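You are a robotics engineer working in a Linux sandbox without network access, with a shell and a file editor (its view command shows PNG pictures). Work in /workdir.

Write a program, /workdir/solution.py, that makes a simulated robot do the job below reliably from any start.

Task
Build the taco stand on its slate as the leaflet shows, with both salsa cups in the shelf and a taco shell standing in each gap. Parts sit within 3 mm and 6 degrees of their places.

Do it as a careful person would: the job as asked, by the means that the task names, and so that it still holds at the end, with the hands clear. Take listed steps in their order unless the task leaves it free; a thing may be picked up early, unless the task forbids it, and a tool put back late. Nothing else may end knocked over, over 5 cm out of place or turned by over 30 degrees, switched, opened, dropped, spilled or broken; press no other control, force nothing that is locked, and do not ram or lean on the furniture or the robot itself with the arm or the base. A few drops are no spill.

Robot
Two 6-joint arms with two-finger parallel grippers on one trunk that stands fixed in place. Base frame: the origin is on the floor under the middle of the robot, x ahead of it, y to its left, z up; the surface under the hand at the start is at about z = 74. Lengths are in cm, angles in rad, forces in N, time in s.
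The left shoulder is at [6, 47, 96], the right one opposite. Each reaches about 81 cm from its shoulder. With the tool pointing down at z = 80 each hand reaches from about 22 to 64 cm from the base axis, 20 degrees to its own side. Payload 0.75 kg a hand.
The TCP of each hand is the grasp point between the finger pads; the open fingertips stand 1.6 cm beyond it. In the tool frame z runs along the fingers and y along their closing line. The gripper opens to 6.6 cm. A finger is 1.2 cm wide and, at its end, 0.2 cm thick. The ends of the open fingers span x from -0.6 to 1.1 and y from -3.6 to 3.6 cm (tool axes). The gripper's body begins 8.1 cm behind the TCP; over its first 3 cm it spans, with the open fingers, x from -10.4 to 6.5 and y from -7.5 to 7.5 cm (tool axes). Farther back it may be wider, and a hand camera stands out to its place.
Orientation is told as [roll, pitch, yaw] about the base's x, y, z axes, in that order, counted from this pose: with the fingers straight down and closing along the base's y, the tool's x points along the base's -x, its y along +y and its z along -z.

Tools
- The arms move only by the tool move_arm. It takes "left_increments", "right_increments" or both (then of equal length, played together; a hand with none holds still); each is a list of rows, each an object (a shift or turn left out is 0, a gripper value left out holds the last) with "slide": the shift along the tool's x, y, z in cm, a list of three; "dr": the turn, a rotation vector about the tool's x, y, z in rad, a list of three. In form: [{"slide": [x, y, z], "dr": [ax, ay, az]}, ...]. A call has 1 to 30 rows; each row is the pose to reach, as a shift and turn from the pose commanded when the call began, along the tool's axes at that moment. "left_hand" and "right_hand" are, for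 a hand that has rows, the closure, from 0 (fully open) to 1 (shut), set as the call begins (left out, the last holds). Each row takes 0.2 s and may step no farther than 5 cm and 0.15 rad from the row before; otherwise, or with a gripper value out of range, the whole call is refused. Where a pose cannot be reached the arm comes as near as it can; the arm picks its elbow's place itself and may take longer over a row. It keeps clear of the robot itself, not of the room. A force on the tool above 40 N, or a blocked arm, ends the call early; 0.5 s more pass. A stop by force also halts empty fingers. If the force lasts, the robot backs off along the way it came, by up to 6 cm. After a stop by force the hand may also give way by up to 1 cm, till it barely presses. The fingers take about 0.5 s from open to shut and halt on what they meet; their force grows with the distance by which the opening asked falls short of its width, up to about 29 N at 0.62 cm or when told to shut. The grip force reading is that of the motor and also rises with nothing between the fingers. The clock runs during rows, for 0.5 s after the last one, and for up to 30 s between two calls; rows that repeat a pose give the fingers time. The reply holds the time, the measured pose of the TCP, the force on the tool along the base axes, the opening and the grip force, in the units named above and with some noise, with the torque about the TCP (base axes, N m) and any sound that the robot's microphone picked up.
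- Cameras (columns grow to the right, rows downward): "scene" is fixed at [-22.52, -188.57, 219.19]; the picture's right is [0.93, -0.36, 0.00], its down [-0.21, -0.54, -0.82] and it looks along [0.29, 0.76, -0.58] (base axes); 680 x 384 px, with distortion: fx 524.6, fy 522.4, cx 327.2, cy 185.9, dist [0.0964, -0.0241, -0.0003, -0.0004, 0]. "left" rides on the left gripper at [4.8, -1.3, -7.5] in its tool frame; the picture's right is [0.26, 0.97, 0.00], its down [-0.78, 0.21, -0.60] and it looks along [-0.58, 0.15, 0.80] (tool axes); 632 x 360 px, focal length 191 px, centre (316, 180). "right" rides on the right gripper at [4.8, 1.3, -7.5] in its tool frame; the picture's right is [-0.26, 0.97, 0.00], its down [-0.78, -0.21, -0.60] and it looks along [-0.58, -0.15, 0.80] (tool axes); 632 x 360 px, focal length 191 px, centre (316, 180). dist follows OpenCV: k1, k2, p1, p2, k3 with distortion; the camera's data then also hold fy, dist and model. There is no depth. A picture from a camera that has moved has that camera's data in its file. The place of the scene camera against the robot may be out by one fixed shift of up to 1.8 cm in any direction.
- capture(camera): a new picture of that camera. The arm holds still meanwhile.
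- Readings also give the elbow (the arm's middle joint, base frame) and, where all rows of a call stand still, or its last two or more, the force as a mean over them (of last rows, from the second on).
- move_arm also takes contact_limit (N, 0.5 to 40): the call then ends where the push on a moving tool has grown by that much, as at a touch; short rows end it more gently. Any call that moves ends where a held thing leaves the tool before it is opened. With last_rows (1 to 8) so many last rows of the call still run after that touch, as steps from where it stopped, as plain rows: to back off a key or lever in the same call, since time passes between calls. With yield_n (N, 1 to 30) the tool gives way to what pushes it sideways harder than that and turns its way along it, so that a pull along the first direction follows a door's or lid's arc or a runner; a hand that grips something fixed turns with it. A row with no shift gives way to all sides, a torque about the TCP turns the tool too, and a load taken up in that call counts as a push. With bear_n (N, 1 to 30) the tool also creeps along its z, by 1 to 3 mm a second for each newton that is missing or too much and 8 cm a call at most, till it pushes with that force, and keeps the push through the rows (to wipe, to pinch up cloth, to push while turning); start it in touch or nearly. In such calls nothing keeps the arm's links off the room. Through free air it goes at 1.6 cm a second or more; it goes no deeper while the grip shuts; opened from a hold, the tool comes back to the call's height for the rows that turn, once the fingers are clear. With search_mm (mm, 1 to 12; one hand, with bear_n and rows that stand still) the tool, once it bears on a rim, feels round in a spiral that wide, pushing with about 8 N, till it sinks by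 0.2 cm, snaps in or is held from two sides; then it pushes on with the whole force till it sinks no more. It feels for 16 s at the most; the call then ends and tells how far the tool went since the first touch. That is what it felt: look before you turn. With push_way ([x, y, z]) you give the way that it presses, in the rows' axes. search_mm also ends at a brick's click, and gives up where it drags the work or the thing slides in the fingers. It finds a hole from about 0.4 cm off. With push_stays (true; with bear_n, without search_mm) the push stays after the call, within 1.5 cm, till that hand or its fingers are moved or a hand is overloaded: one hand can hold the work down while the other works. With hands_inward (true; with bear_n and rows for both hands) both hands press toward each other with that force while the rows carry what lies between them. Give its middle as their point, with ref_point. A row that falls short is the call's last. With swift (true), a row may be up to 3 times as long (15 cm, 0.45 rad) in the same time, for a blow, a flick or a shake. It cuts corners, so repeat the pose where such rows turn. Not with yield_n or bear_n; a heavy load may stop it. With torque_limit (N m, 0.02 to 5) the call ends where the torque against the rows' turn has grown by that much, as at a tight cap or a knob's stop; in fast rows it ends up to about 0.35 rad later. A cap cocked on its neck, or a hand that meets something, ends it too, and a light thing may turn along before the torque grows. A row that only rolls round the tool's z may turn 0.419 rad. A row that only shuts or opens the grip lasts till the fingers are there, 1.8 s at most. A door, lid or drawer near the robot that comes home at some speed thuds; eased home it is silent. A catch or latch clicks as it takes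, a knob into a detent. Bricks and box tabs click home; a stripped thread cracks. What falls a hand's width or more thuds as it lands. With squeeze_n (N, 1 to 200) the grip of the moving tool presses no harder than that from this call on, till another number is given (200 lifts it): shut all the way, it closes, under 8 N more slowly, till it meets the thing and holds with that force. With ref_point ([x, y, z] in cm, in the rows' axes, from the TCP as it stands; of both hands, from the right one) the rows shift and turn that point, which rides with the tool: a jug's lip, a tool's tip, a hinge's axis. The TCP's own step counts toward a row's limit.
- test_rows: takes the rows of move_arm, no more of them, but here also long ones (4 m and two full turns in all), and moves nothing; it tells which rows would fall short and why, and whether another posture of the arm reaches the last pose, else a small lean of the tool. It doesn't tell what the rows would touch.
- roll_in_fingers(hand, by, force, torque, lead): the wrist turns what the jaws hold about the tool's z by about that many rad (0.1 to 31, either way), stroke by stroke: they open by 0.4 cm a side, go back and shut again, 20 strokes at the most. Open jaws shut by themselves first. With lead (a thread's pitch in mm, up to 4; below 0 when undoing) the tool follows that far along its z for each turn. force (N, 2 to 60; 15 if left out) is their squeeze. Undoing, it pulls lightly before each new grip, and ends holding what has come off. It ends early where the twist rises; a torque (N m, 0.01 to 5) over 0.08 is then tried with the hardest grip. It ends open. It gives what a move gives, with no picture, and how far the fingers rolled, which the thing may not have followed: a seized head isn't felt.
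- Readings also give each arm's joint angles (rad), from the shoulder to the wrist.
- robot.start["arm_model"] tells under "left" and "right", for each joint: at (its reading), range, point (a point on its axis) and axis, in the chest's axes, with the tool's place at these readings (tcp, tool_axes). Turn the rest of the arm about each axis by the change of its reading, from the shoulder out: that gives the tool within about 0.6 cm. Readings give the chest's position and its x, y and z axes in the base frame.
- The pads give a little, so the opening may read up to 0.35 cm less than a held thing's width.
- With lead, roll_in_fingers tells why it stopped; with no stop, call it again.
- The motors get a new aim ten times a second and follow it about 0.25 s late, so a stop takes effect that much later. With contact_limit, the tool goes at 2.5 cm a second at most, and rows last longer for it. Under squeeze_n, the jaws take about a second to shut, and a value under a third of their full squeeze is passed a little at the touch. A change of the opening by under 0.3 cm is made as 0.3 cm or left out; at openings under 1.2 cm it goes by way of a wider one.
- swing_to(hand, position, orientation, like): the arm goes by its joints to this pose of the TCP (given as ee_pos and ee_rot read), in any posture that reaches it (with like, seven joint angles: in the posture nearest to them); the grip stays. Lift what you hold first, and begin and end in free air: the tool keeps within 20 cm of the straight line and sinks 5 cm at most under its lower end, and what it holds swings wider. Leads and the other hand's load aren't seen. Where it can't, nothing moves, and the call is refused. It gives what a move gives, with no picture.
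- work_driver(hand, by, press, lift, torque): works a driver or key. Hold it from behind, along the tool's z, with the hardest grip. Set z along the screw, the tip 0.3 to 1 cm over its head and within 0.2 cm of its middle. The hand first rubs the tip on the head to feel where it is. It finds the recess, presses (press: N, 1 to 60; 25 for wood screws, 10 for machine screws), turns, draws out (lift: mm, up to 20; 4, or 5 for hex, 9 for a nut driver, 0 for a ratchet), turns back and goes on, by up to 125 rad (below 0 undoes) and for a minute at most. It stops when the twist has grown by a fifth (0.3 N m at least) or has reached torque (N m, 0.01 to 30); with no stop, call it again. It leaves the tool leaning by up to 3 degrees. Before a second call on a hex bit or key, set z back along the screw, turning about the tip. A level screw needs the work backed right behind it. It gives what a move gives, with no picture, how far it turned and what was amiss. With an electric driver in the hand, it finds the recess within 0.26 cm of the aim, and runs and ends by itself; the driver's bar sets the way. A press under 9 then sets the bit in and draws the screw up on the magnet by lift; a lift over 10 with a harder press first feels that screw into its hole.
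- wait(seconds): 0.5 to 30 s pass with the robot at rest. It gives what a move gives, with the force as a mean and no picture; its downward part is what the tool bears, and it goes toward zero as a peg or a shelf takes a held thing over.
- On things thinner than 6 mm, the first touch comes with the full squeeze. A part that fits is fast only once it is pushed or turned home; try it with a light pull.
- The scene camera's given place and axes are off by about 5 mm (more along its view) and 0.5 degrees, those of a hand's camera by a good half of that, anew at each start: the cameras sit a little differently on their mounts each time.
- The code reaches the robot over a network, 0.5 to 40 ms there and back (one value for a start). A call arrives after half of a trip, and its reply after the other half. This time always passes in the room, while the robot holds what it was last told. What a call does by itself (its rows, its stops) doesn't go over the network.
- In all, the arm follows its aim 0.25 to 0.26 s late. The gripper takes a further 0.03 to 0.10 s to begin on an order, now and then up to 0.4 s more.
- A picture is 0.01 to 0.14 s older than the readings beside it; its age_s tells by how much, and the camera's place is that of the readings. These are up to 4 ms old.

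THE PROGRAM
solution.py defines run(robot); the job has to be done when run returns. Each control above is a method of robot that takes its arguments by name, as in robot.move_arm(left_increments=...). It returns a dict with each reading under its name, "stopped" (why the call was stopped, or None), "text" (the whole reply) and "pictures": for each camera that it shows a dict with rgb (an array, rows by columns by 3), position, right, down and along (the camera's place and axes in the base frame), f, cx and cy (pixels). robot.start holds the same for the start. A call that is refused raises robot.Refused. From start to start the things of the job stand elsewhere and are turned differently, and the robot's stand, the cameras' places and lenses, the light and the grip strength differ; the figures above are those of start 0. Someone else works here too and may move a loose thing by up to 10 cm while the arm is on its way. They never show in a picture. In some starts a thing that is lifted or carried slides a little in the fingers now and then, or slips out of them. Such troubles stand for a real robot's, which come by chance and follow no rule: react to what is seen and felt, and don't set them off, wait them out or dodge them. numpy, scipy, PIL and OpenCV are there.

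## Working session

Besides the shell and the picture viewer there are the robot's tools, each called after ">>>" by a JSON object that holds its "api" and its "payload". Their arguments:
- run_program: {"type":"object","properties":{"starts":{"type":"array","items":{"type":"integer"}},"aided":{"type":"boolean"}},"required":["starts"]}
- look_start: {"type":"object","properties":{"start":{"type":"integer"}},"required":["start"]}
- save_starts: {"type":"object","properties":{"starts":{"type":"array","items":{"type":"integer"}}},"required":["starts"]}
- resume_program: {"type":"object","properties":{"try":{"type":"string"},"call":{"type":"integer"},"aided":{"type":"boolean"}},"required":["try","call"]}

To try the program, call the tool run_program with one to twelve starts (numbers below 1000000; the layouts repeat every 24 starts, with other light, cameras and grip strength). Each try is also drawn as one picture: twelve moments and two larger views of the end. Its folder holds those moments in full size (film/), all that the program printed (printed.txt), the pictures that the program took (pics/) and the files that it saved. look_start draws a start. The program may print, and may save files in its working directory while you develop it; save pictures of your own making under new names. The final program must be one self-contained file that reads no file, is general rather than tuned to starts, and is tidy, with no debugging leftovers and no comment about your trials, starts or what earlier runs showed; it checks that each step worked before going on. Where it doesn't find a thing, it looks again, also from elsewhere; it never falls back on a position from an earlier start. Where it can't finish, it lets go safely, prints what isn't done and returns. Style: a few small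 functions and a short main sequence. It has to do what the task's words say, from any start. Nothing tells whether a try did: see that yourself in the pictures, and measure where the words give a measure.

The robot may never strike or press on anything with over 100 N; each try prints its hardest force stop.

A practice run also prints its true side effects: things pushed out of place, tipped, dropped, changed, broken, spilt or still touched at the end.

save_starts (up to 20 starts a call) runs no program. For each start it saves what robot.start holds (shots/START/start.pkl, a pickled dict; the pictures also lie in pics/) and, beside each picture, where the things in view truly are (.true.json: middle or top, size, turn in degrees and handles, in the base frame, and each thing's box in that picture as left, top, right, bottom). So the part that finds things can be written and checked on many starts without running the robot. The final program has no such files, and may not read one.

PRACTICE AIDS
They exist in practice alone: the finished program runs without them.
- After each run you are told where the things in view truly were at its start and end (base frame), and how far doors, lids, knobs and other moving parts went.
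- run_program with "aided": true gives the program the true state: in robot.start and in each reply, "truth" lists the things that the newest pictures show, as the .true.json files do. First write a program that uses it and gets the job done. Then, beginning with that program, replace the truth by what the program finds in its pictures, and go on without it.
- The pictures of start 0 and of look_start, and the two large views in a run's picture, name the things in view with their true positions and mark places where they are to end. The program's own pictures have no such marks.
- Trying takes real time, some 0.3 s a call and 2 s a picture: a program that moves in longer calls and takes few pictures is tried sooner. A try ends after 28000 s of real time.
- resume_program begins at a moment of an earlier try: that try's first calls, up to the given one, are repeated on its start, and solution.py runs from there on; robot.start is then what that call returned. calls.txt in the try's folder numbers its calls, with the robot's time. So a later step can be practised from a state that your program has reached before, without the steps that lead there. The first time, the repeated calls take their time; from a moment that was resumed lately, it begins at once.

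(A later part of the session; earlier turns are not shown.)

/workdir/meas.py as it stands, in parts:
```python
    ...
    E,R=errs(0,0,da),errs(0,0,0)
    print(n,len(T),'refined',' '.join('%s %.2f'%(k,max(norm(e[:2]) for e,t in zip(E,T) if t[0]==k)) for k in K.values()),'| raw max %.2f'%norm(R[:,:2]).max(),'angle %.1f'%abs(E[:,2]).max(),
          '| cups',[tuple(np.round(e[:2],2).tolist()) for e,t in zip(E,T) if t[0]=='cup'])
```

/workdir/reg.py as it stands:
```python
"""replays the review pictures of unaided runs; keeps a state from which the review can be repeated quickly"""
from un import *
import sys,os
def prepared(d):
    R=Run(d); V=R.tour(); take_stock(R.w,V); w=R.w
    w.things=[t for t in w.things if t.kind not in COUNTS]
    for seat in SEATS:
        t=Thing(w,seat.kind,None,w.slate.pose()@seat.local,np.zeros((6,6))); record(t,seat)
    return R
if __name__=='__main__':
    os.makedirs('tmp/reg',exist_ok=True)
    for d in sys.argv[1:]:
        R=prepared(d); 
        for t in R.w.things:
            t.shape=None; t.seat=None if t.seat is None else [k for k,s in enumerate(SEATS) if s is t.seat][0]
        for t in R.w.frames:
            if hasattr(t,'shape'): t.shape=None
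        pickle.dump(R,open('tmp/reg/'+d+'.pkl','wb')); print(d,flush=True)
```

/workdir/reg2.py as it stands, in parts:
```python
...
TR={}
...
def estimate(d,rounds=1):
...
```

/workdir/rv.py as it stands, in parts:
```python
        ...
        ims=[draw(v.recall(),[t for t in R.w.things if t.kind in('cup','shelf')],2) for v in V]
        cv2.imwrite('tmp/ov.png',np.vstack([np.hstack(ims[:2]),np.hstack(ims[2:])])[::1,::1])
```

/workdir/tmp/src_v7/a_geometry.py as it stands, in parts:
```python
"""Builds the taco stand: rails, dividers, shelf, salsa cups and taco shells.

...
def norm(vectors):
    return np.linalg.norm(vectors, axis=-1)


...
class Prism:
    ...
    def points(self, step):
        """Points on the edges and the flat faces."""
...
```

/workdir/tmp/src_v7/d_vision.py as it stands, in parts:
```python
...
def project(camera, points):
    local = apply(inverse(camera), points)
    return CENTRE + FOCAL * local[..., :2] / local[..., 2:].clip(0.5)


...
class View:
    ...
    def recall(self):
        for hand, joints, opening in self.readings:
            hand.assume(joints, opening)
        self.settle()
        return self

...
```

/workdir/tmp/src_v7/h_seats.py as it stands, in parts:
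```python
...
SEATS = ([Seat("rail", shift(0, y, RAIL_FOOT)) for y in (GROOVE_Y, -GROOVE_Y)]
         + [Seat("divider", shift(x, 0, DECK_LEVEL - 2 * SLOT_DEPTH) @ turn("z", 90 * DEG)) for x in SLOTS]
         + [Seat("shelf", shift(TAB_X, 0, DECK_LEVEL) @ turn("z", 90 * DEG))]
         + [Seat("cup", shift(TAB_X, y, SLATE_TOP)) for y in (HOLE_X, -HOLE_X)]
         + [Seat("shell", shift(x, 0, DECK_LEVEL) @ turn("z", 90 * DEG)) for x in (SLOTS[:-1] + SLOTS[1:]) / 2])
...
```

>>> {"api": "run_program", "payload": {"starts": [180,181,182,183,184,185,186,187,188,189,190,191]}}

```text
start 180: the program ran to its end; ended at 1241 s after 724 calls; force stops 0; side effects: none; picture: runs/030_start180/film.png
truly, at the start (base frame, cm): slate base middle [54.0, -7.9, 74.8], turned -84.0 degrees; slotted rail middle [29.6, -2.7, 76.7], turned -82.0 degrees; slotted rail middle [33.8, -2.1, 76.7], turned -82.0 degrees; green divider middle [58.2, 29.1, 78.0], turned 7.0 degrees; green divider middle [58.7, 25.3, 78.0], turned 7.0 degrees; green divider middle [59.1, 21.5, 78.0], turned 7.0 degrees; green divider middle [59.6, 17.8, 78.0], turned 7.0 degrees; green divider middle [60.1, 14.0, 78.0], turned 7.0 degrees; red cup shelf middle [45.9, 21.1, 75.6], turned -7.0 degrees; salsa cup middle [36.0, -26.6, 76.5], turned -125.0 degrees; salsa cup middle [39.7, -35.5, 76.5], turned 99.0 degrees; taco shell middle [51.4, -30.3, 77.1], turned -80.0 degrees; taco shell middle [51.6, -38.4, 77.1], turned -79.0 degrees; taco shell middle [59.3, -51.9, 77.1], turned -164.0 degrees; taco shell middle [36.9, -53.0, 77.1], turned -88.0 degrees; rail rack middle [31.7, -2.4, 74.8], turned 8.0 degrees
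truly, at the end (base frame, cm): slate base middle [54.0, -7.9, 74.8], turned -84.0 degrees; slotted rail middle [56.2, -7.6, 76.9], turned -84.0 degrees; slotted rail middle [51.8, -8.1, 76.9], turned -84.0 degrees; green divider middle [54.1, -8.9, 79.0], turned -174.0 degrees; green divider middle [53.7, -4.3, 79.0], turned -174.0 degrees; green divider middle [52.7, 4.8, 79.0], turned 6.0 degrees; green divider middle [53.2, 0.3, 79.0], turned 6.0 degrees; green divider middle [54.6, -13.5, 79.0], turned -174.0 degrees; red cup shelf middle [55.1, -18.6, 78.6], turned -85.0 degrees; salsa cup middle [49.9, -19.1, 78.1], turned -90.0 degrees; salsa cup middle [60.4, -18.2, 78.1], turned 29.0 degrees; taco shell middle [54.4, -11.2, 81.3], turned -84.0 degrees; taco shell middle [53.9, -6.6, 81.3], turned 96.0 degrees; taco shell middle [53.5, -2.1, 81.3], turned -84.0 degrees; taco shell middle [52.9, 2.5, 81.3], turned 96.0 degrees; shelf rest middle [45.8, 21.1, 74.6], turned -97.0 degrees
Setback: the cup is not where it was
The taco stand is built.

start 181: the program ran to its end; ended at 1273 s after 731 calls; force stops 0; side effects: none; picture: runs/030_start181/film.png
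truly, at the start (base frame, cm): slate base middle [51.3, -0.5, 74.8], turned 81.0 degrees; slotted rail middle [23.9, 0.6, 76.7], turned -87.0 degrees; slotted rail middle [28.1, 0.8, 76.7], turned -87.0 degrees; green divider middle [59.5, 38.6, 78.0], turned -23.0 degrees; green divider middle [58.0, 35.1, 78.0], turned -23.0 degrees; green divider middle [56.5, 31.6, 78.0], turned -23.0 degrees; green divider middle [55.1, 28.1, 78.0], turned -23.0 degrees; green divider middle [53.6, 24.6, 78.0], turned -23.0 degrees; red cup shelf middle [36.4, 30.2, 75.6], turned 31.0 degrees; salsa cup middle [26.0, -34.8, 76.5], turned -173.0 degrees; salsa cup middle [25.0, -42.8, 76.5], turned -52.0 degrees; taco shell middle [28.5, -24.6, 77.1], turned 45.0 degrees; taco shell middle [55.4, -30.6, 77.1], turned -98.0 degrees; taco shell middle [42.0, -44.2, 77.1], turned 99.0 degrees; taco shell middle [53.5, -42.6, 77.1], turned -166.0 degrees; rail rack middle [26.0, 0.7, 74.8], turned 3.0 degrees
truly, at the end (base frame, cm): slate base middle [51.3, -0.5, 74.8], turned 81.0 degrees; slotted rail middle [49.2, -0.1, 76.9], turned -99.0 degrees; slotted rail middle [53.5, -0.7, 76.9], turned -99.0 degrees; green divider middle [53.3, 12.2, 79.0], turned -9.0 degrees; green divider middle [52.6, 7.7, 79.0], turned -9.0 degrees; green divider middle [51.9, 3.1, 79.0], turned -9.0 degrees; green divider middle [51.2, -1.4, 79.0], turned 171.0 degrees; green divider middle [50.5, -5.9, 79.0], turned 171.0 degrees; red cup shelf middle [49.7, -11.1, 78.6], turned 80.0 degrees; salsa cup middle [55.1, -12.0, 78.1], turned 59.0 degrees; salsa cup middle [44.5, -10.3, 78.1], turned 129.0 degrees; taco shell middle [52.9, 9.8, 81.3], turned 81.0 degrees; taco shell middle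 [50.8, -3.6, 81.3], turned -99.0 degrees; taco shell middle [51.6, 0.8, 81.3], turned -99.0 degrees; taco shell middle [52.3, 5.4, 81.3], turned 81.0 degrees; shelf rest middle [36.4, 30.3, 74.6], turned -59.0 degrees
Setback: the shell is not where it was
The taco stand is built.

start 182: the program ran to its end; ended at 1169 s after 656 calls; force stops 0; side effects: none; picture: runs/030_start182/film.png
truly, at the start (base frame, cm): slate base middle [50.4, -8.7, 74.8], turned -94.0 degrees; slotted rail middle [28.2, -11.2, 76.7], turned -79.0 degrees; slotted rail middle [32.3, -10.4, 76.7], turned -79.0 degrees; green divider middle [47.3, 30.7, 78.0], turned 5.0 degrees; green divider middle [47.6, 26.9, 78.0], turned 5.0 degrees; green divider middle [47.9, 23.1, 78.0], turned 5.0 degrees; green divider middle [48.2, 19.3, 78.0], turned 5.0 degrees; green divider middle [48.5, 15.6, 78.0], turned 5.0 degrees; red cup shelf middle [26.9, 17.8, 75.6], turned -13.0 degrees; salsa cup middle [24.9, -50.6, 76.5], turned -136.0 degrees; salsa cup middle [24.1, -34.7, 76.5], turned 154.0 degrees; taco shell middle [53.9, -36.0, 77.1], turned -91.0 degrees; taco shell middle [39.0, -38.5, 77.1], turned 83.0 degrees; taco shell middle [49.2, -56.1, 77.1], turned 12.0 degrees; taco shell middle [37.3, -52.5, 77.1], turned 56.0 degrees; shelf rest middle [26.9, 17.8, 74.6], turned -103.0 degrees
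truly, at the end (base frame, cm): slate base middle [50.4, -8.7, 74.8], turned -94.0 degrees; slotted rail middle [48.2, -8.6, 76.9], turned -94.0 degrees; slotted rail middle [52.6, -8.9, 76.9], turned -94.0 degrees; green divider middle [50.0, -14.4, 79.0], turned 176.0 degrees; green divider middle [50.3, -9.8, 79.0], turned 176.0 degrees; green divider middle [51.0, -0.6, 79.0], turned -4.0 degrees; green divider middle [51.4, 4.0, 79.0], turned -4.0 degrees; red cup shelf middle [49.5, -19.5, 78.6], turned -94.0 degrees; salsa cup middle [44.3, -19.1, 78.1], turned 54.0 degrees; salsa cup middle [54.8, -19.9, 78.1], turned -101.0 degrees; taco shell middle [50.1, -12.1, 81.3], turned 86.0 degrees; taco shell middle [50.4, -7.5, 81.3], turned -94.0 degrees; taco shell middle [51.2, 1.8, 81.3], turned 85.0 degrees; taco shell middle [50.8, -2.9, 81.3], turned -94.0 degrees; shelf rest middle [26.9, 17.8, 74.6], turned -103.0 degrees; divider rack middle [47.9, 22.8, 74.8], turned -86.0 degrees
The taco stand is built.

start 183: the program ran to its end; ended at 1112 s after 644 calls; force stops 0; side effects: none; picture: runs/030_start183/film.png
truly, at the start (base frame, cm): slate base middle [44.9, -2.3, 74.8], turned -91.0 degrees; slotted rail middle [23.9, -0.9, 76.7], turned -96.0 degrees; slotted rail middle [28.1, -1.3, 76.7], turned -96.0 degrees; green divider middle [49.0, 34.2, 78.0], turned -6.0 degrees; green divider middle [48.6, 30.4, 78.0], turned -6.0 degrees; green divider middle [48.2, 26.6, 78.0], turned -6.0 degrees; green divider middle [47.8, 22.9, 78.0], turned -6.0 degrees; green divider middle [47.4, 19.1, 78.0], turned -6.0 degrees; red cup shelf middle [32.8, 25.6, 75.6], turned 20.0 degrees; salsa cup middle [35.8,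 -31.3, 76.5], turned 65.0 degrees; salsa cup middle [27.0, -39.2, 76.5], turned -118.0 degrees; taco shell middle [45.1, -24.3, 77.1], turned -98.0 degrees; taco shell middle [49.3, -35.6, 77.1], turned -107.0 degrees; taco shell middle [26.7, -23.7, 77.1], turned 152.0 degrees; taco shell middle [60.3, -50.9, 77.1], turned -111.0 degrees; shelf rest middle [32.8, 25.6, 74.6], turned -70.0 degrees
truly, at the end (base frame, cm): slate base middle [44.9, -2.3, 74.8], turned -91.0 degrees; slotted rail middle [42.7, -2.2, 76.9], turned -91.0 degrees; slotted rail middle [47.1, -2.3, 76.9], turned -91.0 degrees; green divider middle [45.2, 10.5, 79.0], turned 179.0 degrees; green divider middle [44.8, -7.9, 79.0], turned 179.0 degrees; red cup shelf middle [44.7, -13.0, 78.6], turned -91.0 degrees; salsa cup middle [50.0, -13.1, 78.1], turned -27.0 degrees; salsa cup middle [39.4, -12.9, 78.1], turned -91.0 degrees; taco shell middle [45.0, -1.0, 81.3], turned 89.0 degrees; taco shell middle [45.1, 3.6, 81.3], turned 89.0 degrees; taco shell middle [45.1, 8.2, 81.3], turned -91.0 degrees; taco shell middle [44.9, -5.5, 81.3], turned -91.0 degrees; shelf rest middle [32.7, 25.5, 74.6], turned -70.0 degrees; divider rack middle [48.2, 26.5, 74.8], turned -97.0 degrees
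The taco stand is built.

start 184: the program ran to its end; ended at 1145 s after 658 calls; force stops 0; side effects: none; picture: runs/030_start184/film.png
truly, at the start (base frame, cm): slate base middle [46.1, -8.9, 74.8], turned -84.0 degrees; slotted rail middle [26.0, -6.7, 76.7], turned -104.0 degrees; slotted rail middle [30.0, -7.7, 76.7], turned -104.0 degrees; green divider middle [51.3, 30.0, 78.0], turned -1.0 degrees; green divider middle [51.2, 26.2, 78.0], turned -1.0 degrees; green divider middle [51.1, 22.4, 78.0], turned -1.0 degrees; green divider middle [51.1, 18.6, 78.0], turned -1.0 degrees; green divider middle [51.0, 14.8, 78.0], turned -1.0 degrees; red cup shelf middle [31.1, 17.1, 75.6], turned 5.0 degrees; salsa cup middle [36.9, -51.2, 76.5], turned -109.0 degrees; salsa cup middle [56.2, -55.2, 76.5], turned 5.0 degrees; taco shell middle [41.7, -29.4, 77.1], turned -95.0 degrees; taco shell middle [62.1, -32.7, 77.1], turned -63.0 degrees; taco shell middle [57.5, -44.9, 77.1], turned -81.0 degrees; taco shell middle [30.7, -30.5, 77.1], turned 177.0 degrees; shelf rest middle [31.1, 17.1, 74.6], turned -85.0 degrees
truly, at the end (base frame, cm): slate base middle [46.1, -8.9, 74.8], turned -84.0 degrees; slotted rail middle [43.8, -9.1, 76.9], turned -84.0 degrees; slotted rail middle [48.2, -8.7, 76.9], turned -84.0 degrees; green divider middle [46.1, -9.9, 79.0], turned -174.0 degrees; green divider middle [46.6, -14.5, 79.0], turned -175.0 degrees; green divider middle [44.8, 3.8, 79.0], turned 6.0 degrees; green divider middle [45.7, -5.3, 79.0], turned -174.0 degrees; red cup shelf middle [47.1, -19.7, 78.6], turned -85.0 degrees; salsa cup middle [41.9, -20.3, 78.1], turned -67.0 degrees; salsa cup middle [52.5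, -19.2, 78.1], turned 36.0 degrees; taco shell middle [45.0, 1.6, 81.3], turned 96.0 degrees; taco shell middle [46.5, -12.1, 81.3], turned -84.0 degrees; taco shell middle [45.5, -3.1, 81.3], turned 96.0 degrees; taco shell middle [45.9, -7.5, 81.3], turned 96.0 degrees; shelf rest middle [31.0, 16.9, 74.6], turned -86.0 degrees; divider rack middle [51.1, 22.2, 74.8], turned -91.0 degrees
The taco stand is built.

start 185: the program ran to its end; ended at 1182 s after 665 calls; force stops 0; side effects: none; picture: runs/030_start185/film.png
truly, at the start (base frame, cm): slate base middle [49.6, 0.7, 74.8], turned -83.0 degrees; slotted rail middle [24.8, 0.7, 76.7], turned -93.0 degrees; slotted rail middle [29.0, 0.4, 76.7], turned -93.0 degrees; green divider middle [49.2, 38.6, 78.0], turned 26.0 degrees; green divider middle [50.8, 35.2, 78.0], turned 26.0 degrees; green divider middle [52.5, 31.8, 78.0], turned 26.0 degrees; green divider middle [54.2, 28.4, 78.0], turned 26.0 degrees; green divider middle [55.8, 24.9, 78.0], turned 26.0 degrees; red cup shelf middle [33.4, 27.8, 75.6], turned 28.0 degrees; salsa cup middle [38.3, -27.4, 76.5], turned -73.0 degrees; salsa cup middle [28.7, -31.2, 76.5], turned -129.0 degrees; taco shell middle [54.3, -19.9, 77.1], turned -89.0 degrees; taco shell middle [49.6, -28.7, 77.1], turned -90.0 degrees; taco shell middle [31.2, -39.2, 77.1], turned 74.0 degrees; taco shell middle [60.7, -37.3, 77.1], turned 116.0 degrees; shelf rest middle [33.4, 27.8, 74.6], turned -62.0 degrees
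truly, at the end (base frame, cm): slate base middle [49.6, 0.7, 74.8], turned -83.0 degrees; slotted rail middle [47.4, 0.5, 76.9], turned -83.0 degrees; slotted rail middle [51.8, 1.1, 76.9], turned -83.0 degrees; green divider middle [48.0, 13.5, 79.0], turned -173.0 degrees; green divider middle [48.5, 8.9, 79.0], turned -173.0 degrees; green divider middle [49.1, 4.4, 79.0], turned 7.0 degrees; green divider middle [49.7, -0.2, 79.0], turned 7.0 degrees; green divider middle [50.3, -4.8, 79.0], turned -173.0 degrees; red cup shelf middle [50.9, -9.9, 78.6], turned 98.0 degrees; salsa cup middle [56.3, -9.2, 78.1], turned 13.0 degrees; salsa cup middle [45.7, -10.7, 78.1], turned -91.0 degrees; taco shell middle [49.9, -2.6, 81.3], turned -82.0 degrees; taco shell middle [49.5, 2.0, 81.3], turned 97.0 degrees; taco shell middle [48.2, 11.2, 81.3], turned -82.0 degrees; taco shell middle [48.8, 6.7, 81.3], turned 98.0 degrees; shelf rest middle [33.3, 27.8, 74.6], turned -62.0 degrees
The taco stand is built.

start 186: the program ran to its end; ended at 1186 s after 667 calls; force stops 0; side effects: none; picture: runs/030_start186/film.png
truly, at the start (base frame, cm): slate base middle [53.1, -5.5, 74.8], turned -89.0 degrees; slotted rail middle [27.3, -10.7, 76.7], turned -82.0 degrees; slotted rail middle [31.5, -10.1, 76.7], turned -82.0 degrees; green divider middle [53.1, 30.8, 78.0], turned 8.0 degrees; green divider middle [53.7, 27.1, 78.0], turned 8.0 degrees; green divider middle [54.2, 23.3, 78.0], turned 8.0 degrees; green divider middle [54.8, 19.5, 78.0], turned 8.0 degrees; green divider middle [55.3, 15.8, 78.0], turned 8.0 degrees; red cup shelf middle [34.4, 15.0, 75.6], turned 1.0 degrees; salsa cup middle [30.7, -34.3, 76.5],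 turned -178.0 degrees; salsa cup middle [36.3, -49.7, 76.5], turned -96.0 degrees; taco shell middle [47.4, -27.1, 77.1], turned -86.0 degrees; taco shell middle [46.1, -32.9, 77.1], turned -88.0 degrees; taco shell middle [41.4, -40.9, 77.1], turned -63.0 degrees; taco shell middle [67.6, -39.9, 77.1], turned 128.0 degrees; rail rack middle [29.4, -10.4, 74.8], turned 8.0 degrees
truly, at the end (base frame, cm): slate base middle [53.1, -5.5, 74.8], turned -89.0 degrees; slotted rail middle [50.9, -5.5, 76.9], turned -89.0 degrees; slotted rail middle [55.3, -5.4, 76.9], turned -89.0 degrees; green divider middle [53.2, -11.0, 79.0], turned -179.0 degrees; green divider middle [53.1, -6.4, 79.0], turned -179.0 degrees; green divider middle [53.1, -1.8, 79.0], turned -179.0 degrees; green divider middle [52.9, 7.4, 79.0], turned 1.0 degrees; green divider middle [53.0, 2.8, 79.0], turned 1.0 degrees; red cup shelf middle [53.2, -16.3, 78.6], turned -90.0 degrees; salsa cup middle [47.9, -16.2, 78.1], turned 97.0 degrees; salsa cup middle [58.6, -16.2, 78.1], turned 176.0 degrees; taco shell middle [53.1, -4.2, 81.3], turned 91.0 degrees; taco shell middle [53.2, -8.8, 81.3], turned 91.0 degrees; taco shell middle [53.1, 0.5, 81.3], turned 91.0 degrees; taco shell middle [52.9, 5.1, 81.3], turned 91.0 degrees; shelf rest middle [34.4, 15.0, 74.6], turned -89.0 degrees
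The taco stand is built.

start 187: the program ran to its end; ended at 1188 s after 691 calls; force stops 0; side effects: none; picture: runs/030_start187/film.png
truly, at the start (base frame, cm): slate base middle [56.0, -4.2, 74.8], turned 105.0 degrees; slotted rail middle [33.5, -1.1, 76.7], turned -76.0 degrees; slotted rail middle [37.5, -0.1, 76.7], turned -76.0 degrees; green divider middle [58.9, 33.4, 78.0], turned -7.0 degrees; green divider middle [58.5, 29.6, 78.0], turned -7.0 degrees; green divider middle [58.0, 25.8, 78.0], turned -7.0 degrees; green divider middle [57.6, 22.1, 78.0], turned -7.0 degrees; green divider middle [57.2, 18.3, 78.0], turned -7.0 degrees; red cup shelf middle [39.9, 23.4, 75.6], turned 7.0 degrees; salsa cup middle [30.0, -19.6, 76.5], turned 78.0 degrees; salsa cup middle [49.3, -37.5, 76.5], turned 124.0 degrees; taco shell middle [48.2, -27.4, 77.1], turned -71.0 degrees; taco shell middle [65.1, -31.1, 77.1], turned 118.0 degrees; taco shell middle [34.7, -35.1, 77.1], turned 10.0 degrees; taco shell middle [60.9, -49.1, 77.1], turned -49.0 degrees; shelf rest middle [39.9, 23.4, 74.6], turned -83.0 degrees
truly, at the end (base frame, cm): slate base middle [56.0, -4.2, 74.8], turned 105.0 degrees; slotted rail middle [58.1, -3.5, 76.9], turned -75.0 degrees; slotted rail middle [53.9, -4.6, 76.9], turned -75.0 degrees; green divider middle [52.6, 8.3, 79.0], turned 15.0 degrees; green divider middle [57.5, -9.5, 79.0], turned -164.0 degrees; green divider middle [56.3, -5.1, 79.0], turned -165.0 degrees; green divider middle [55.1, -0.6, 79.0], turned -165.0 degrees; green divider middle [53.8, 3.8, 79.0], turned 15.0 degrees; red cup shelf middle [58.8, -14.5, 78.6], turned -75.0 degrees; salsa cup middle [53.6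, -16.0, 78.1], turned -40.0 degrees; salsa cup middle [63.8, -13.2, 78.1], turned 102.0 degrees; taco shell middle [56.8, -7.3, 81.3], turned -75.0 degrees; taco shell middle [55.6, -2.8, 81.3], turned 105.0 degrees; taco shell middle [54.4, 1.6, 81.3], turned 105.0 degrees; taco shell middle [53.2, 6.1, 81.3], turned -75.0 degrees; divider rack middle [58.0, 25.8, 74.8], turned -97.0 degrees
The taco stand is built.

start 188: the program ran to its end; ended at 1095 s after 641 calls; force stops 0; side effects: none; picture: runs/030_start188/film.png
truly, at the start (base frame, cm): slate base middle [51.1, -2.2, 74.8], turned -91.0 degrees; slotted rail middle [28.5, -1.4, 76.7], turned -84.0 degrees; slotted rail middle [32.6, -0.9, 76.7], turned -84.0 degrees; green divider middle [59.8, 36.2, 78.0], turned 2.0 degrees; green divider middle [59.9, 32.4, 78.0], turned 2.0 degrees; green divider middle [60.0, 28.6, 78.0], turned 2.0 degrees; green divider middle [60.1, 24.8, 78.0], turned 2.0 degrees; green divider middle [60.2, 21.0, 78.0], turned 2.0 degrees; red cup shelf middle [47.4, 29.5, 75.6], turned 14.0 degrees; salsa cup middle [37.9, -22.7, 76.5], turned -24.0 degrees; salsa cup middle [33.1, -30.8, 76.5], turned 165.0 degrees; taco shell middle [64.5, -25.9, 77.1], turned 75.0 degrees; taco shell middle [31.9, -45.3, 77.1], turned -176.0 degrees; taco shell middle [64.4, -38.4, 77.1], turned -51.0 degrees; taco shell middle [48.8, -48.1, 77.1], turned 52.0 degrees; rail rack middle [30.6, -1.2, 74.8], turned 6.0 degrees
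truly, at the end (base frame, cm): slate base middle [51.1, -2.2, 74.8], turned -91.0 degrees; slotted rail middle [48.9, -2.1, 76.9], turned -91.0 degrees; slotted rail middle [53.3, -2.2, 76.9], turned -91.0 degrees; green divider middle [51.3, 10.7, 79.0], turned -1.0 degrees; green divider middle [51.0, -7.8, 79.0], turned 179.0 degrees; green divider middle [51.1, -3.1, 79.0], turned -1.0 degrees; green divider middle [51.2, 1.5, 79.0], turned -1.0 degrees; green divider middle [51.2, 6.1, 79.0], turned -1.0 degrees; red cup shelf middle [50.9, -12.9, 78.6], turned -91.0 degrees; salsa cup middle [56.2, -13.1, 78.1], turned -77.0 degrees; salsa cup middle [45.7, -12.8, 78.1], turned 116.0 degrees; taco shell middle [51.2, -0.9, 81.3], turned 89.0 degrees; taco shell middle [51.3, 8.4, 81.3], turned 88.0 degrees; taco shell middle [51.2, 3.7, 81.3], turned -91.0 degrees; taco shell middle [51.1, -5.5, 81.3], turned -91.0 degrees; shelf rest middle [47.3, 29.4, 74.6], turned -75.0 degrees
The taco stand is built.

start 189: the program ran to its end; ended at 1189 s after 677 calls; force stops 0; side effects: none; picture: runs/030_start189/film.png
truly, at the start (base frame, cm): slate base middle [46.5, 3.8, 74.8], turned 84.0 degrees; slotted rail middle [25.4, 7.1, 76.7], turned -94.0 degrees; slotted rail middle [29.6, 6.7, 76.7], turned -94.0 degrees; green divider middle [50.1, 42.7, 78.0], turned -7.0 degrees; green divider middle [49.7, 38.9, 78.0], turned -7.0 degrees; green divider middle [49.2, 35.1, 78.0], turned -7.0 degrees; green divider middle [48.7, 31.3, 78.0], turned -7.0 degrees; green divider middle [48.3, 27.6, 78.0], turned -7.0 degrees; red cup shelf middle [35.4, 36.0, 75.6], turned 20.0 degrees; salsa cup middle [25.7, -15.7, 76.5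], turned 138.0 degrees; salsa cup middle [24.4, -23.0, 76.5], turned 7.0 degrees; taco shell middle [43.2, -22.8, 77.1], turned 130.0 degrees; taco shell middle [46.2, -43.7, 77.1], turned 138.0 degrees; taco shell middle [67.0, -26.8, 77.1], turned 58.0 degrees; taco shell middle [27.9, -36.2, 77.1], turned -107.0 degrees; rail rack middle [27.5, 6.9, 74.8], turned -4.0 degrees
truly, at the end (base frame, cm): slate base middle [46.5, 3.8, 74.8], turned 84.0 degrees; slotted rail middle [44.4, 4.0, 76.9], turned -96.0 degrees; slotted rail middle [48.7, 3.5, 76.9], turned -96.0 degrees; green divider middle [47.9, 16.5, 79.0], turned -6.0 degrees; green divider middle [46.0, -1.8, 79.0], turned 174.0 degrees; red cup shelf middle [45.4, -7.0, 78.6], turned 83.0 degrees; salsa cup middle [50.7, -7.6, 78.1], turned 12.0 degrees; salsa cup middle [40.1, -6.4, 78.1], turned 69.0 degrees; taco shell middle [46.2, 0.5, 81.3], turned -96.0 degrees; taco shell middle [47.6, 14.1, 81.3], turned -96.0 degrees; taco shell middle [46.8, 5.0, 81.3], turned 84.0 degrees; taco shell middle [47.2, 9.7, 81.3], turned -97.0 degrees; shelf rest middle [35.5, 36.0, 74.6], turned -70.0 degrees; divider rack middle [49.2, 35.1, 74.8], turned -97.0 degrees; rail rack middle [27.7, 6.9, 74.8], turned -5.0 degrees
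Setback: the shell is not where it was
The taco stand is built.

start 190: the program ran to its end; ended at 1284 s after 743 calls; force stops 0; side effects: none; picture: runs/030_start190/film.png
truly, at the start (base frame, cm): slate base middle [56.4, 0.6, 74.8], turned -98.0 degrees; slotted rail middle [34.0, -0.9, 76.7], turned -80.0 degrees; slotted rail middle [38.2, -0.2, 76.7], turned -80.0 degrees; green divider middle [60.1, 41.9, 78.0], turned 17.0 degrees; green divider middle [61.2, 38.3, 78.0], turned 17.0 degrees; green divider middle [62.4, 34.7, 78.0], turned 17.0 degrees; green divider middle [63.5, 31.0, 78.0], turned 17.0 degrees; green divider middle [64.6, 27.4, 78.0], turned 17.0 degrees; red cup shelf middle [46.7, 33.6, 75.6], turned 4.0 degrees; salsa cup middle [42.5, -24.4, 76.5], turned -24.0 degrees; salsa cup middle [48.9, -20.8, 76.5], turned 90.0 degrees; taco shell middle [60.6, -33.9, 77.1], turned -86.0 degrees; taco shell middle [63.2, -27.4, 77.1], turned -87.0 degrees; taco shell middle [45.6, -39.9, 77.1], turned -131.0 degrees; taco shell middle [61.6, -48.9, 77.1], turned 18.0 degrees; shelf rest middle [46.7, 33.6, 74.6], turned -86.0 degrees
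truly, at the end (base frame, cm): slate base middle [56.4, 0.6, 74.8], turned -98.0 degrees; slotted rail middle [54.2, 0.9, 76.9], turned -98.0 degrees; slotted rail middle [58.6, 0.3, 76.9], turned -98.0 degrees; green divider middle [55.6, -5.0, 79.0], turned 172.0 degrees; green divider middle [56.2, -0.4, 79.0], turned -8.0 degrees; green divider middle [57.5, 8.7, 79.0], turned -8.0 degrees; green divider middle [58.1, 13.2, 79.0], turned -8.0 degrees; green divider middle [56.9, 4.1, 79.0], turned -8.0 degrees; red cup shelf middle [54.8, -10.1, 78.6], turned -98.0 degrees; salsa cup middle [60.0, -10.9, 78.1], turned 72.0 degrees; salsa cup middle [49.5, -9.3, 78.1], turned -168.0 degrees; taco shell middle [55.9, -2.7, 81.3], turned -98.0 degrees; taco shell middle [57.1, 6.4, 81.3], turned 81.0 degrees; taco shell middle [57.8, 11.0, 81.3], turned 82.0 degrees; taco shell middle [56.6, 1.8, 81.3], turned 82.0 degrees; shelf rest middle [46.6, 33.6, 74.6], turned -86.0 degrees
Setback: the cup is not where it was
The taco stand is built.

start 191: the program ran to its end; ended at 1203 s after 683 calls; force stops 0; side effects: none; picture: runs/030_start191/film.png
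truly, at the start (base frame, cm): slate base middle [52.7, -15.0, 74.8], turned 77.0 degrees; slotted rail middle [29.0, -11.0, 76.7], turned -73.0 degrees; slotted rail middle [33.0, -9.8, 76.7], turned -73.0 degrees; green divider middle [53.6, 25.4, 78.0], turned -26.0 degrees; green divider middle [51.9, 22.0, 78.0], turned -26.0 degrees; green divider middle [50.2, 18.6, 78.0], turned -26.0 degrees; green divider middle [48.6, 15.2, 78.0], turned -26.0 degrees; green divider middle [46.9, 11.8, 78.0], turned -26.0 degrees; red cup shelf middle [35.9, 13.5, 75.6], turned -6.0 degrees; salsa cup middle [44.3, -36.8, 76.5], turned 80.0 degrees; salsa cup middle [25.7, -37.1, 76.5], turned 54.0 degrees; taco shell middle [30.4, -51.9, 77.1], turned -118.0 degrees; taco shell middle [55.7, -38.3, 77.1], turned -102.0 degrees; taco shell middle [50.6, -47.5, 77.1], turned -77.0 degrees; taco shell middle [57.0, -63.9, 77.1], turned -52.0 degrees; shelf rest middle [35.9, 13.5, 74.6], turned -96.0 degrees
truly, at the end (base frame, cm): slate base middle [52.8, -15.0, 74.8], turned 77.0 degrees; slotted rail middle [50.7, -14.4, 76.9], turned -103.0 degrees; slotted rail middle [54.9, -15.4, 76.9], turned -103.0 degrees; green divider middle [53.6, -11.4, 79.0], turned 167.0 degrees; green divider middle [52.6, -15.9, 79.0], turned 167.0 degrees; green divider middle [51.5, -20.4, 79.0], turned 166.0 degrees; green divider middle [55.7, -2.5, 79.0], turned -13.0 degrees; red cup shelf middle [50.3, -25.4, 78.6], turned -104.0 degrees; salsa cup middle [55.5, -26.7, 78.1], turned -59.0 degrees; salsa cup middle [45.2, -24.2, 78.1], turned 119.0 degrees; taco shell middle [52.1, -18.2, 81.3], turned 77.0 degrees; taco shell middle [53.1, -13.7, 81.3], turned 77.0 degrees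; taco shell middle [54.1, -9.3, 81.3], turned 77.0 degrees; taco shell middle [55.2, -4.8, 81.3], turned -104.0 degrees; shelf rest middle [35.9, 13.5, 74.6], turned -96.0 degrees; divider rack middle [50.3, 19.1, 74.8], turned -113.0 degrees
The taco stand is built.
```

```bash
cd /workdir && export OMP_NUM_THREADS=1 && cmp solution.py runs/030_start180/solution.py && echo "solution.py is the version that ran" && cat > tmp/m030.txt <<'E'
180;54.0 -7.9 -84;r 56.2 -7.6 -84;r 51.8 -8.1 -84;d 54.1 -8.9 -174;d 53.7 -4.3 -174;d 52.7 4.8 6;d 53.2 0.3 6;d 54.6 -13.5 -174;h 55.1 -18.6 -85;c 49.9 -19.1;c 60.4 -18.2;s 54.4 -11.2 -84;s 53.9 -6.6 96;s 53.5 -2.1 -84;s 52.9 2.5 96
181;51.3 -0.5 81;r 49.2 -0.1 -99;r 53.5 -0.7 -99;d 53.3 12.2 -9;d 52.6 7.7 -9;d 51.9 3.1 -9;d 51.2 -1.4 171;d 50.5 -5.9 171;h 49.7 -11.1 80;c 55.1 -12.0;c 44.5 -10.3;s 52.9 9.8 81;s 50.8 -3.6 -99;s 51.6 0.8 -99;s 52.3 5.4 81
182;50.4 -8.7 -94;r 48.2 -8.6 -94;r 52.6 -8.9 -94;d 50.0 -14.4 176;d 50.3 -9.8 176;d 51.0 -0.6 -4;d 51.4 4.0 -4;h 49.5 -19.5 -94;c 44.3 -19.1;c 54.8 -19.9;s 50.1 -12.1 86;s 50.4 -7.5 -94;s 51.2 1.8 85;s 50.8 -2.9 -94
183;44.9 -2.3 -91;r 42.7 -2.2 -91;r 47.1 -2.3 -91;d 45.2 10.5 179;d 44.8 -7.9 179;h 44.7 -13.0 -91;c 50.0 -13.1;c 39.4 -12.9;s 45.0 -1.0 89;s 45.1 3.6 89;s 45.1 8.2 -91;s 44.9 -5.5 -91
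184;46.1 -8.9 -84;r 43.8 -9.1 -84;r 48.2 -8.7 -84;d 46.1 -9.9 -174;d 46.6 -14.5 -175;d 44.8 3.8 6;d 45.7 -5.3 -174;h 47.1 -19.7 -85;c 41.9 -20.3;c 52.5 -19.2;s 45.0 1.6 96;s 46.5 -12.1 -84;s 45.5 -3.1 96;s 45.9 -7.5 96
185;49.6 0.7 -83;r 47.4 0.5 -83;r 51.8 1.1 -83;d 48.0 13.5 -173;d 48.5 8.9 -173;d 49.1 4.4 7;d 49.7 -0.2 7;d 50.3 -4.8 -173;h 50.9 -9.9 98;c 56.3 -9.2;c 45.7 -10.7;s 49.9 -2.6 -82;s 49.5 2.0 97;s 48.2 11.2 -82;s 48.8 6.7 98
186;53.1 -5.5 -89;r 50.9 -5.5 -89;r 55.3 -5.4 -89;d 53.2 -11.0 -179;d 53.1 -6.4 -179;d 53.1 -1.8 -179;d 52.9 7.4 1;d 53.0 2.8 1;h 53.2 -16.3 -90;c 47.9 -16.2;c 58.6 -16.2;s 53.1 -4.2 91;s 53.2 -8.8 91;s 53.1 0.5 91;s 52.9 5.1 91
187;56.0 -4.2 105;r 58.1 -3.5 -75;r 53.9 -4.6 -75;d 52.6 8.3 15;d 57.5 -9.5 -164;d 56.3 -5.1 -165;d 55.1 -0.6 -165;d 53.8 3.8 15;h 58.8 -14.5 -75;c 53.6 -16.0;c 63.8 -13.2;s 56.8 -7.3 -75;s 55.6 -2.8 105;s 54.4 1.6 105;s 53.2 6.1 -75
188;51.1 -2.2 -91;r 48.9 -2.1 -91;r 53.3 -2.2 -91;d 51.3 10.7 -1;d 51.0 -7.8 179;d 51.1 -3.1 -1;d 51.2 1.5 -1;d 51.2 6.1 -1;h 50.9 -12.9 -91;c 56.2 -13.1;c 45.7 -12.8;s 51.2 -0.9 89;s 51.3 8.4 88;s 51.2 3.7 -91;s 51.1 -5.5 -91
189;46.5 3.8 84;r 44.4 4.0 -96;r 48.7 3.5 -96;d 47.9 16.5 -6;d 46.0 -1.8 174;h 45.4 -7.0 83;c 50.7 -7.6;c 40.1 -6.4;s 46.2 0.5 -96;s 47.6 14.1 -96;s 46.8 5.0 84;s 47.2 9.7 -97
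190;56.4 0.6 -98;r 54.2 0.9 -98;r 58.6 0.3 -98;d 55.6 -5.0 172;d 56.2 -0.4 -8;d 57.5 8.7 -8;d 58.1 13.2 -8;d 56.9 4.1 -8;h 54.8 -10.1 -98;c 60.0 -10.9;c 49.5 -9.3;s 55.9 -2.7 -98;s 57.1 6.4 81;s 57.8 11.0 82;s 56.6 1.8 82
191;52.8 -15.0 77;r 50.7 -14.4 -103;r 54.9 -15.4 -103;d 53.6 -11.4 167;d 52.6 -15.9 167;d 51.5 -20.4 166;d 55.7 -2.5 -13;h 50.3 -25.4 -104;c 55.5 -26.7;c 45.2 -24.2;s 52.1 -18.2 77;s 53.1 -13.7 77;s 54.1 -9.3 77;s 55.2 -4.8 -104
E
python meas.py tmp/m030.txt | cut -d'|' -f1,2
```

```text
solution.py is the version that ran
180 14 refined rail 0.08 divider 0.07 shelf 0.04 cup 0.13 shell 0.12 | raw max 0.13 angle 0.8 
181 14 refined rail 0.14 divider 0.15 shelf 0.09 cup 0.20 shell 0.16 | raw max 0.23 angle 1.2 
182 13 refined rail 0.07 divider 0.12 shelf 0.07 cup 0.07 shell 0.14 | raw max 0.16 angle 0.6 
183 11 refined rail 0.05 divider 0.03 shelf 0.10 cup 0.11 shell 0.12 | raw max 0.11 angle 0.2 
184 13 refined rail 0.11 divider 0.10 shelf 0.08 cup 0.13 shell 0.13 | raw max 0.14 angle 0.7 
185 14 refined rail 0.13 divider 0.14 shelf 0.12 cup 0.17 shell 0.16 | raw max 0.20 angle 0.9 
186 14 refined rail 0.07 divider 0.11 shelf 0.04 cup 0.17 shell 0.13 | raw max 0.20 angle 0.8 
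187 14 refined rail 0.18 divider 0.15 shelf 0.13 cup 0.17 shell 0.17 | raw max 0.18 angle 0.8 
188 14 refined rail 0.06 divider 0.11 shelf 0.10 cup 0.15 shell 0.10 | raw max 0.15 angle 1.1 
189 11 refined rail 0.09 divider 0.10 shelf 0.07 cup 0.11 shell 0.19 | raw max 0.19 angle 1.0 
190 14 refined rail 0.02 divider 0.12 shelf 0.09 cup 0.17 shell 0.13 | raw max 0.18 angle 0.9 
191 13 refined rail 0.11 divider 0.10 shelf 0.12 cup 0.11 shell 0.06 | raw max 0.14 angle 0.8 
```

>>> {"api": "save_starts", "payload": {"starts": [180,181,182,183,184,185,186,187,188,189,190,191]}}

```text
shots/180: start.pkl, pics/000_scene.true.json, pics/000_right.true.json, pics/000_left.true.json
shots/181: start.pkl, pics/000_scene.true.json, pics/000_right.true.json, pics/000_left.true.json
shots/182: start.pkl, pics/000_scene.true.json, pics/000_right.true.json, pics/000_left.true.json
shots/183: start.pkl, pics/000_scene.true.json, pics/000_right.true.json, pics/000_left.true.json
shots/184: start.pkl, pics/000_scene.true.json, pics/000_right.true.json, pics/000_left.true.json
shots/185: start.pkl, pics/000_scene.true.json, pics/000_right.true.json, pics/000_left.true.json
shots/186: start.pkl, pics/000_scene.true.json, pics/000_right.true.json, pics/000_left.true.json
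shots/187: start.pkl, pics/000_scene.true.json, pics/000_right.true.json, pics/000_left.true.json
shots/188: start.pkl, pics/000_scene.true.json, pics/000_right.true.json, pics/000_left.true.json
shots/189: start.pkl, pics/000_scene.true.json, pics/000_right.true.json, pics/000_left.true.json
shots/190: start.pkl, pics/000_scene.true.json, pics/000_right.true.json, pics/000_left.true.json
shots/191: start.pkl, pics/000_scene.true.json, pics/000_right.true.json, pics/000_left.true.json
```

```bash
cd /workdir && export OMP_NUM_THREADS=1 && L=($(cd runs; ls -d 030_*)); (python reg.py ${L[@]:0:6} > tmp/a.txt 2>&1 & python reg.py ${L[@]:6} > tmp/b.txt 2>&1; wait); cat > reg3.py <<'E'
from reg2 import *
ims=[]
for d in sorted(k for k in TR if k.startswith(sys.argv[1])):
    E,R,V=estimate(d,2); n=norm(E)
    P=[[t for t in R.w.things if t.seat is s][0] for s in SEATS]
    q=[max([v.matches[t].quality for v in V if v.matches.get(t)],default=0) for t in P[2:7]]
    print(d,'max %.2f'%n.max(),'dividers',n[2:7].round(2),'best match',np.round(q,2))
    v=V[0].recall(); px=project(v.camera,np.concatenate([t.points() for t in P])); c=(px.min(0)+px.max(0))/2
    im=cv2.warpAffine(v.rgb.astype(np.uint8)[...,::-1].copy(),np.array([[-1.3,0,200+1.3*c[0]],[0,-1.3,130+1.3*c[1]]]),(400,260),flags=cv2.INTER_CUBIC)
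    cv2.putText(im,d[-3:],(5,20),0,0.7,(0,255,255),2); ims.append(im)
cv2.imwrite('tmp/ov.png',np.vstack([np.hstack(ims[k:k+3]) for k in range(0,12,3)]))
E
python reg3.py 030
```

```text
030_start180 max 0.17 dividers [0.05 0.12 0.08 0.06 0.04] best match [0.64 0.35 0.4  0.4  0.63]
030_start181 max 0.17 dividers [0.1  0.11 0.04 0.09 0.06] best match [0.65 0.31 0.41 0.4  0.65]
030_start182 max 0.18 dividers [0.07 0.09 0.08 0.08 0.12] best match [0.62 0.37 0.48 0.51 0.6 ]
030_start183 max 0.10 dividers [0.05 0.04 0.04 0.06 0.05] best match [0.58 0.4  0.41 0.46 0.58]
030_start184 max 0.19 dividers [0.01 0.05 0.02 0.04 0.06] best match [0.61 0.34 0.5  0.37 0.61]
030_start185 max 0.11 dividers [0.09 0.07 0.01 0.03 0.04] best match [0.62 0.32 0.48 0.41 0.55]
030_start186 max 0.14 dividers [0.1  0.06 0.06 0.06 0.03] best match [0.67 0.34 0.49 0.38 0.61]
030_start187 max 0.12 dividers [0.09 0.08 0.08 0.06 0.06] best match [0.71 0.4  0.55 0.44 0.63]
030_start188 max 0.16 dividers [0.12 0.12 0.14 0.05 0.04] best match [0.6  0.39 0.43 0.37 0.63]
030_start189 max 0.17 dividers [0.06 0.06 0.09 0.07 0.05] best match [0.6  0.4  0.45 0.37 0.64]
030_start190 max 0.16 dividers [0.04 0.04 0.02 0.07 0.03] best match [0.56 0.35 0.36 0.46 0.6 ]
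030_start191 max 0.17 dividers [0.06 0.06 0.08 0.07 0.01] best match [0.54 0.32 0.4  0.5  0.61]
```

View /workdir/tmp/ov.png

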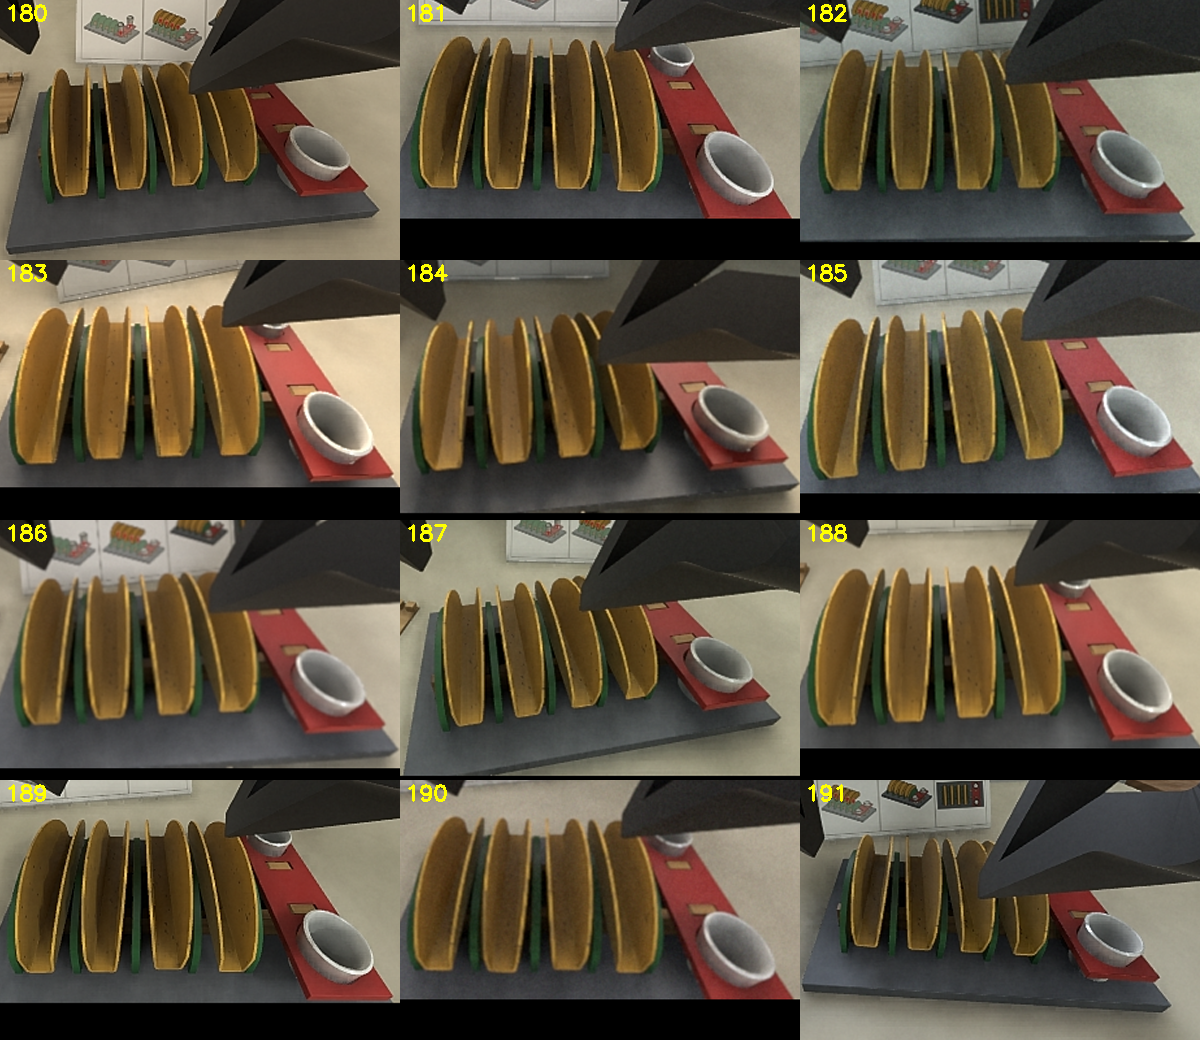

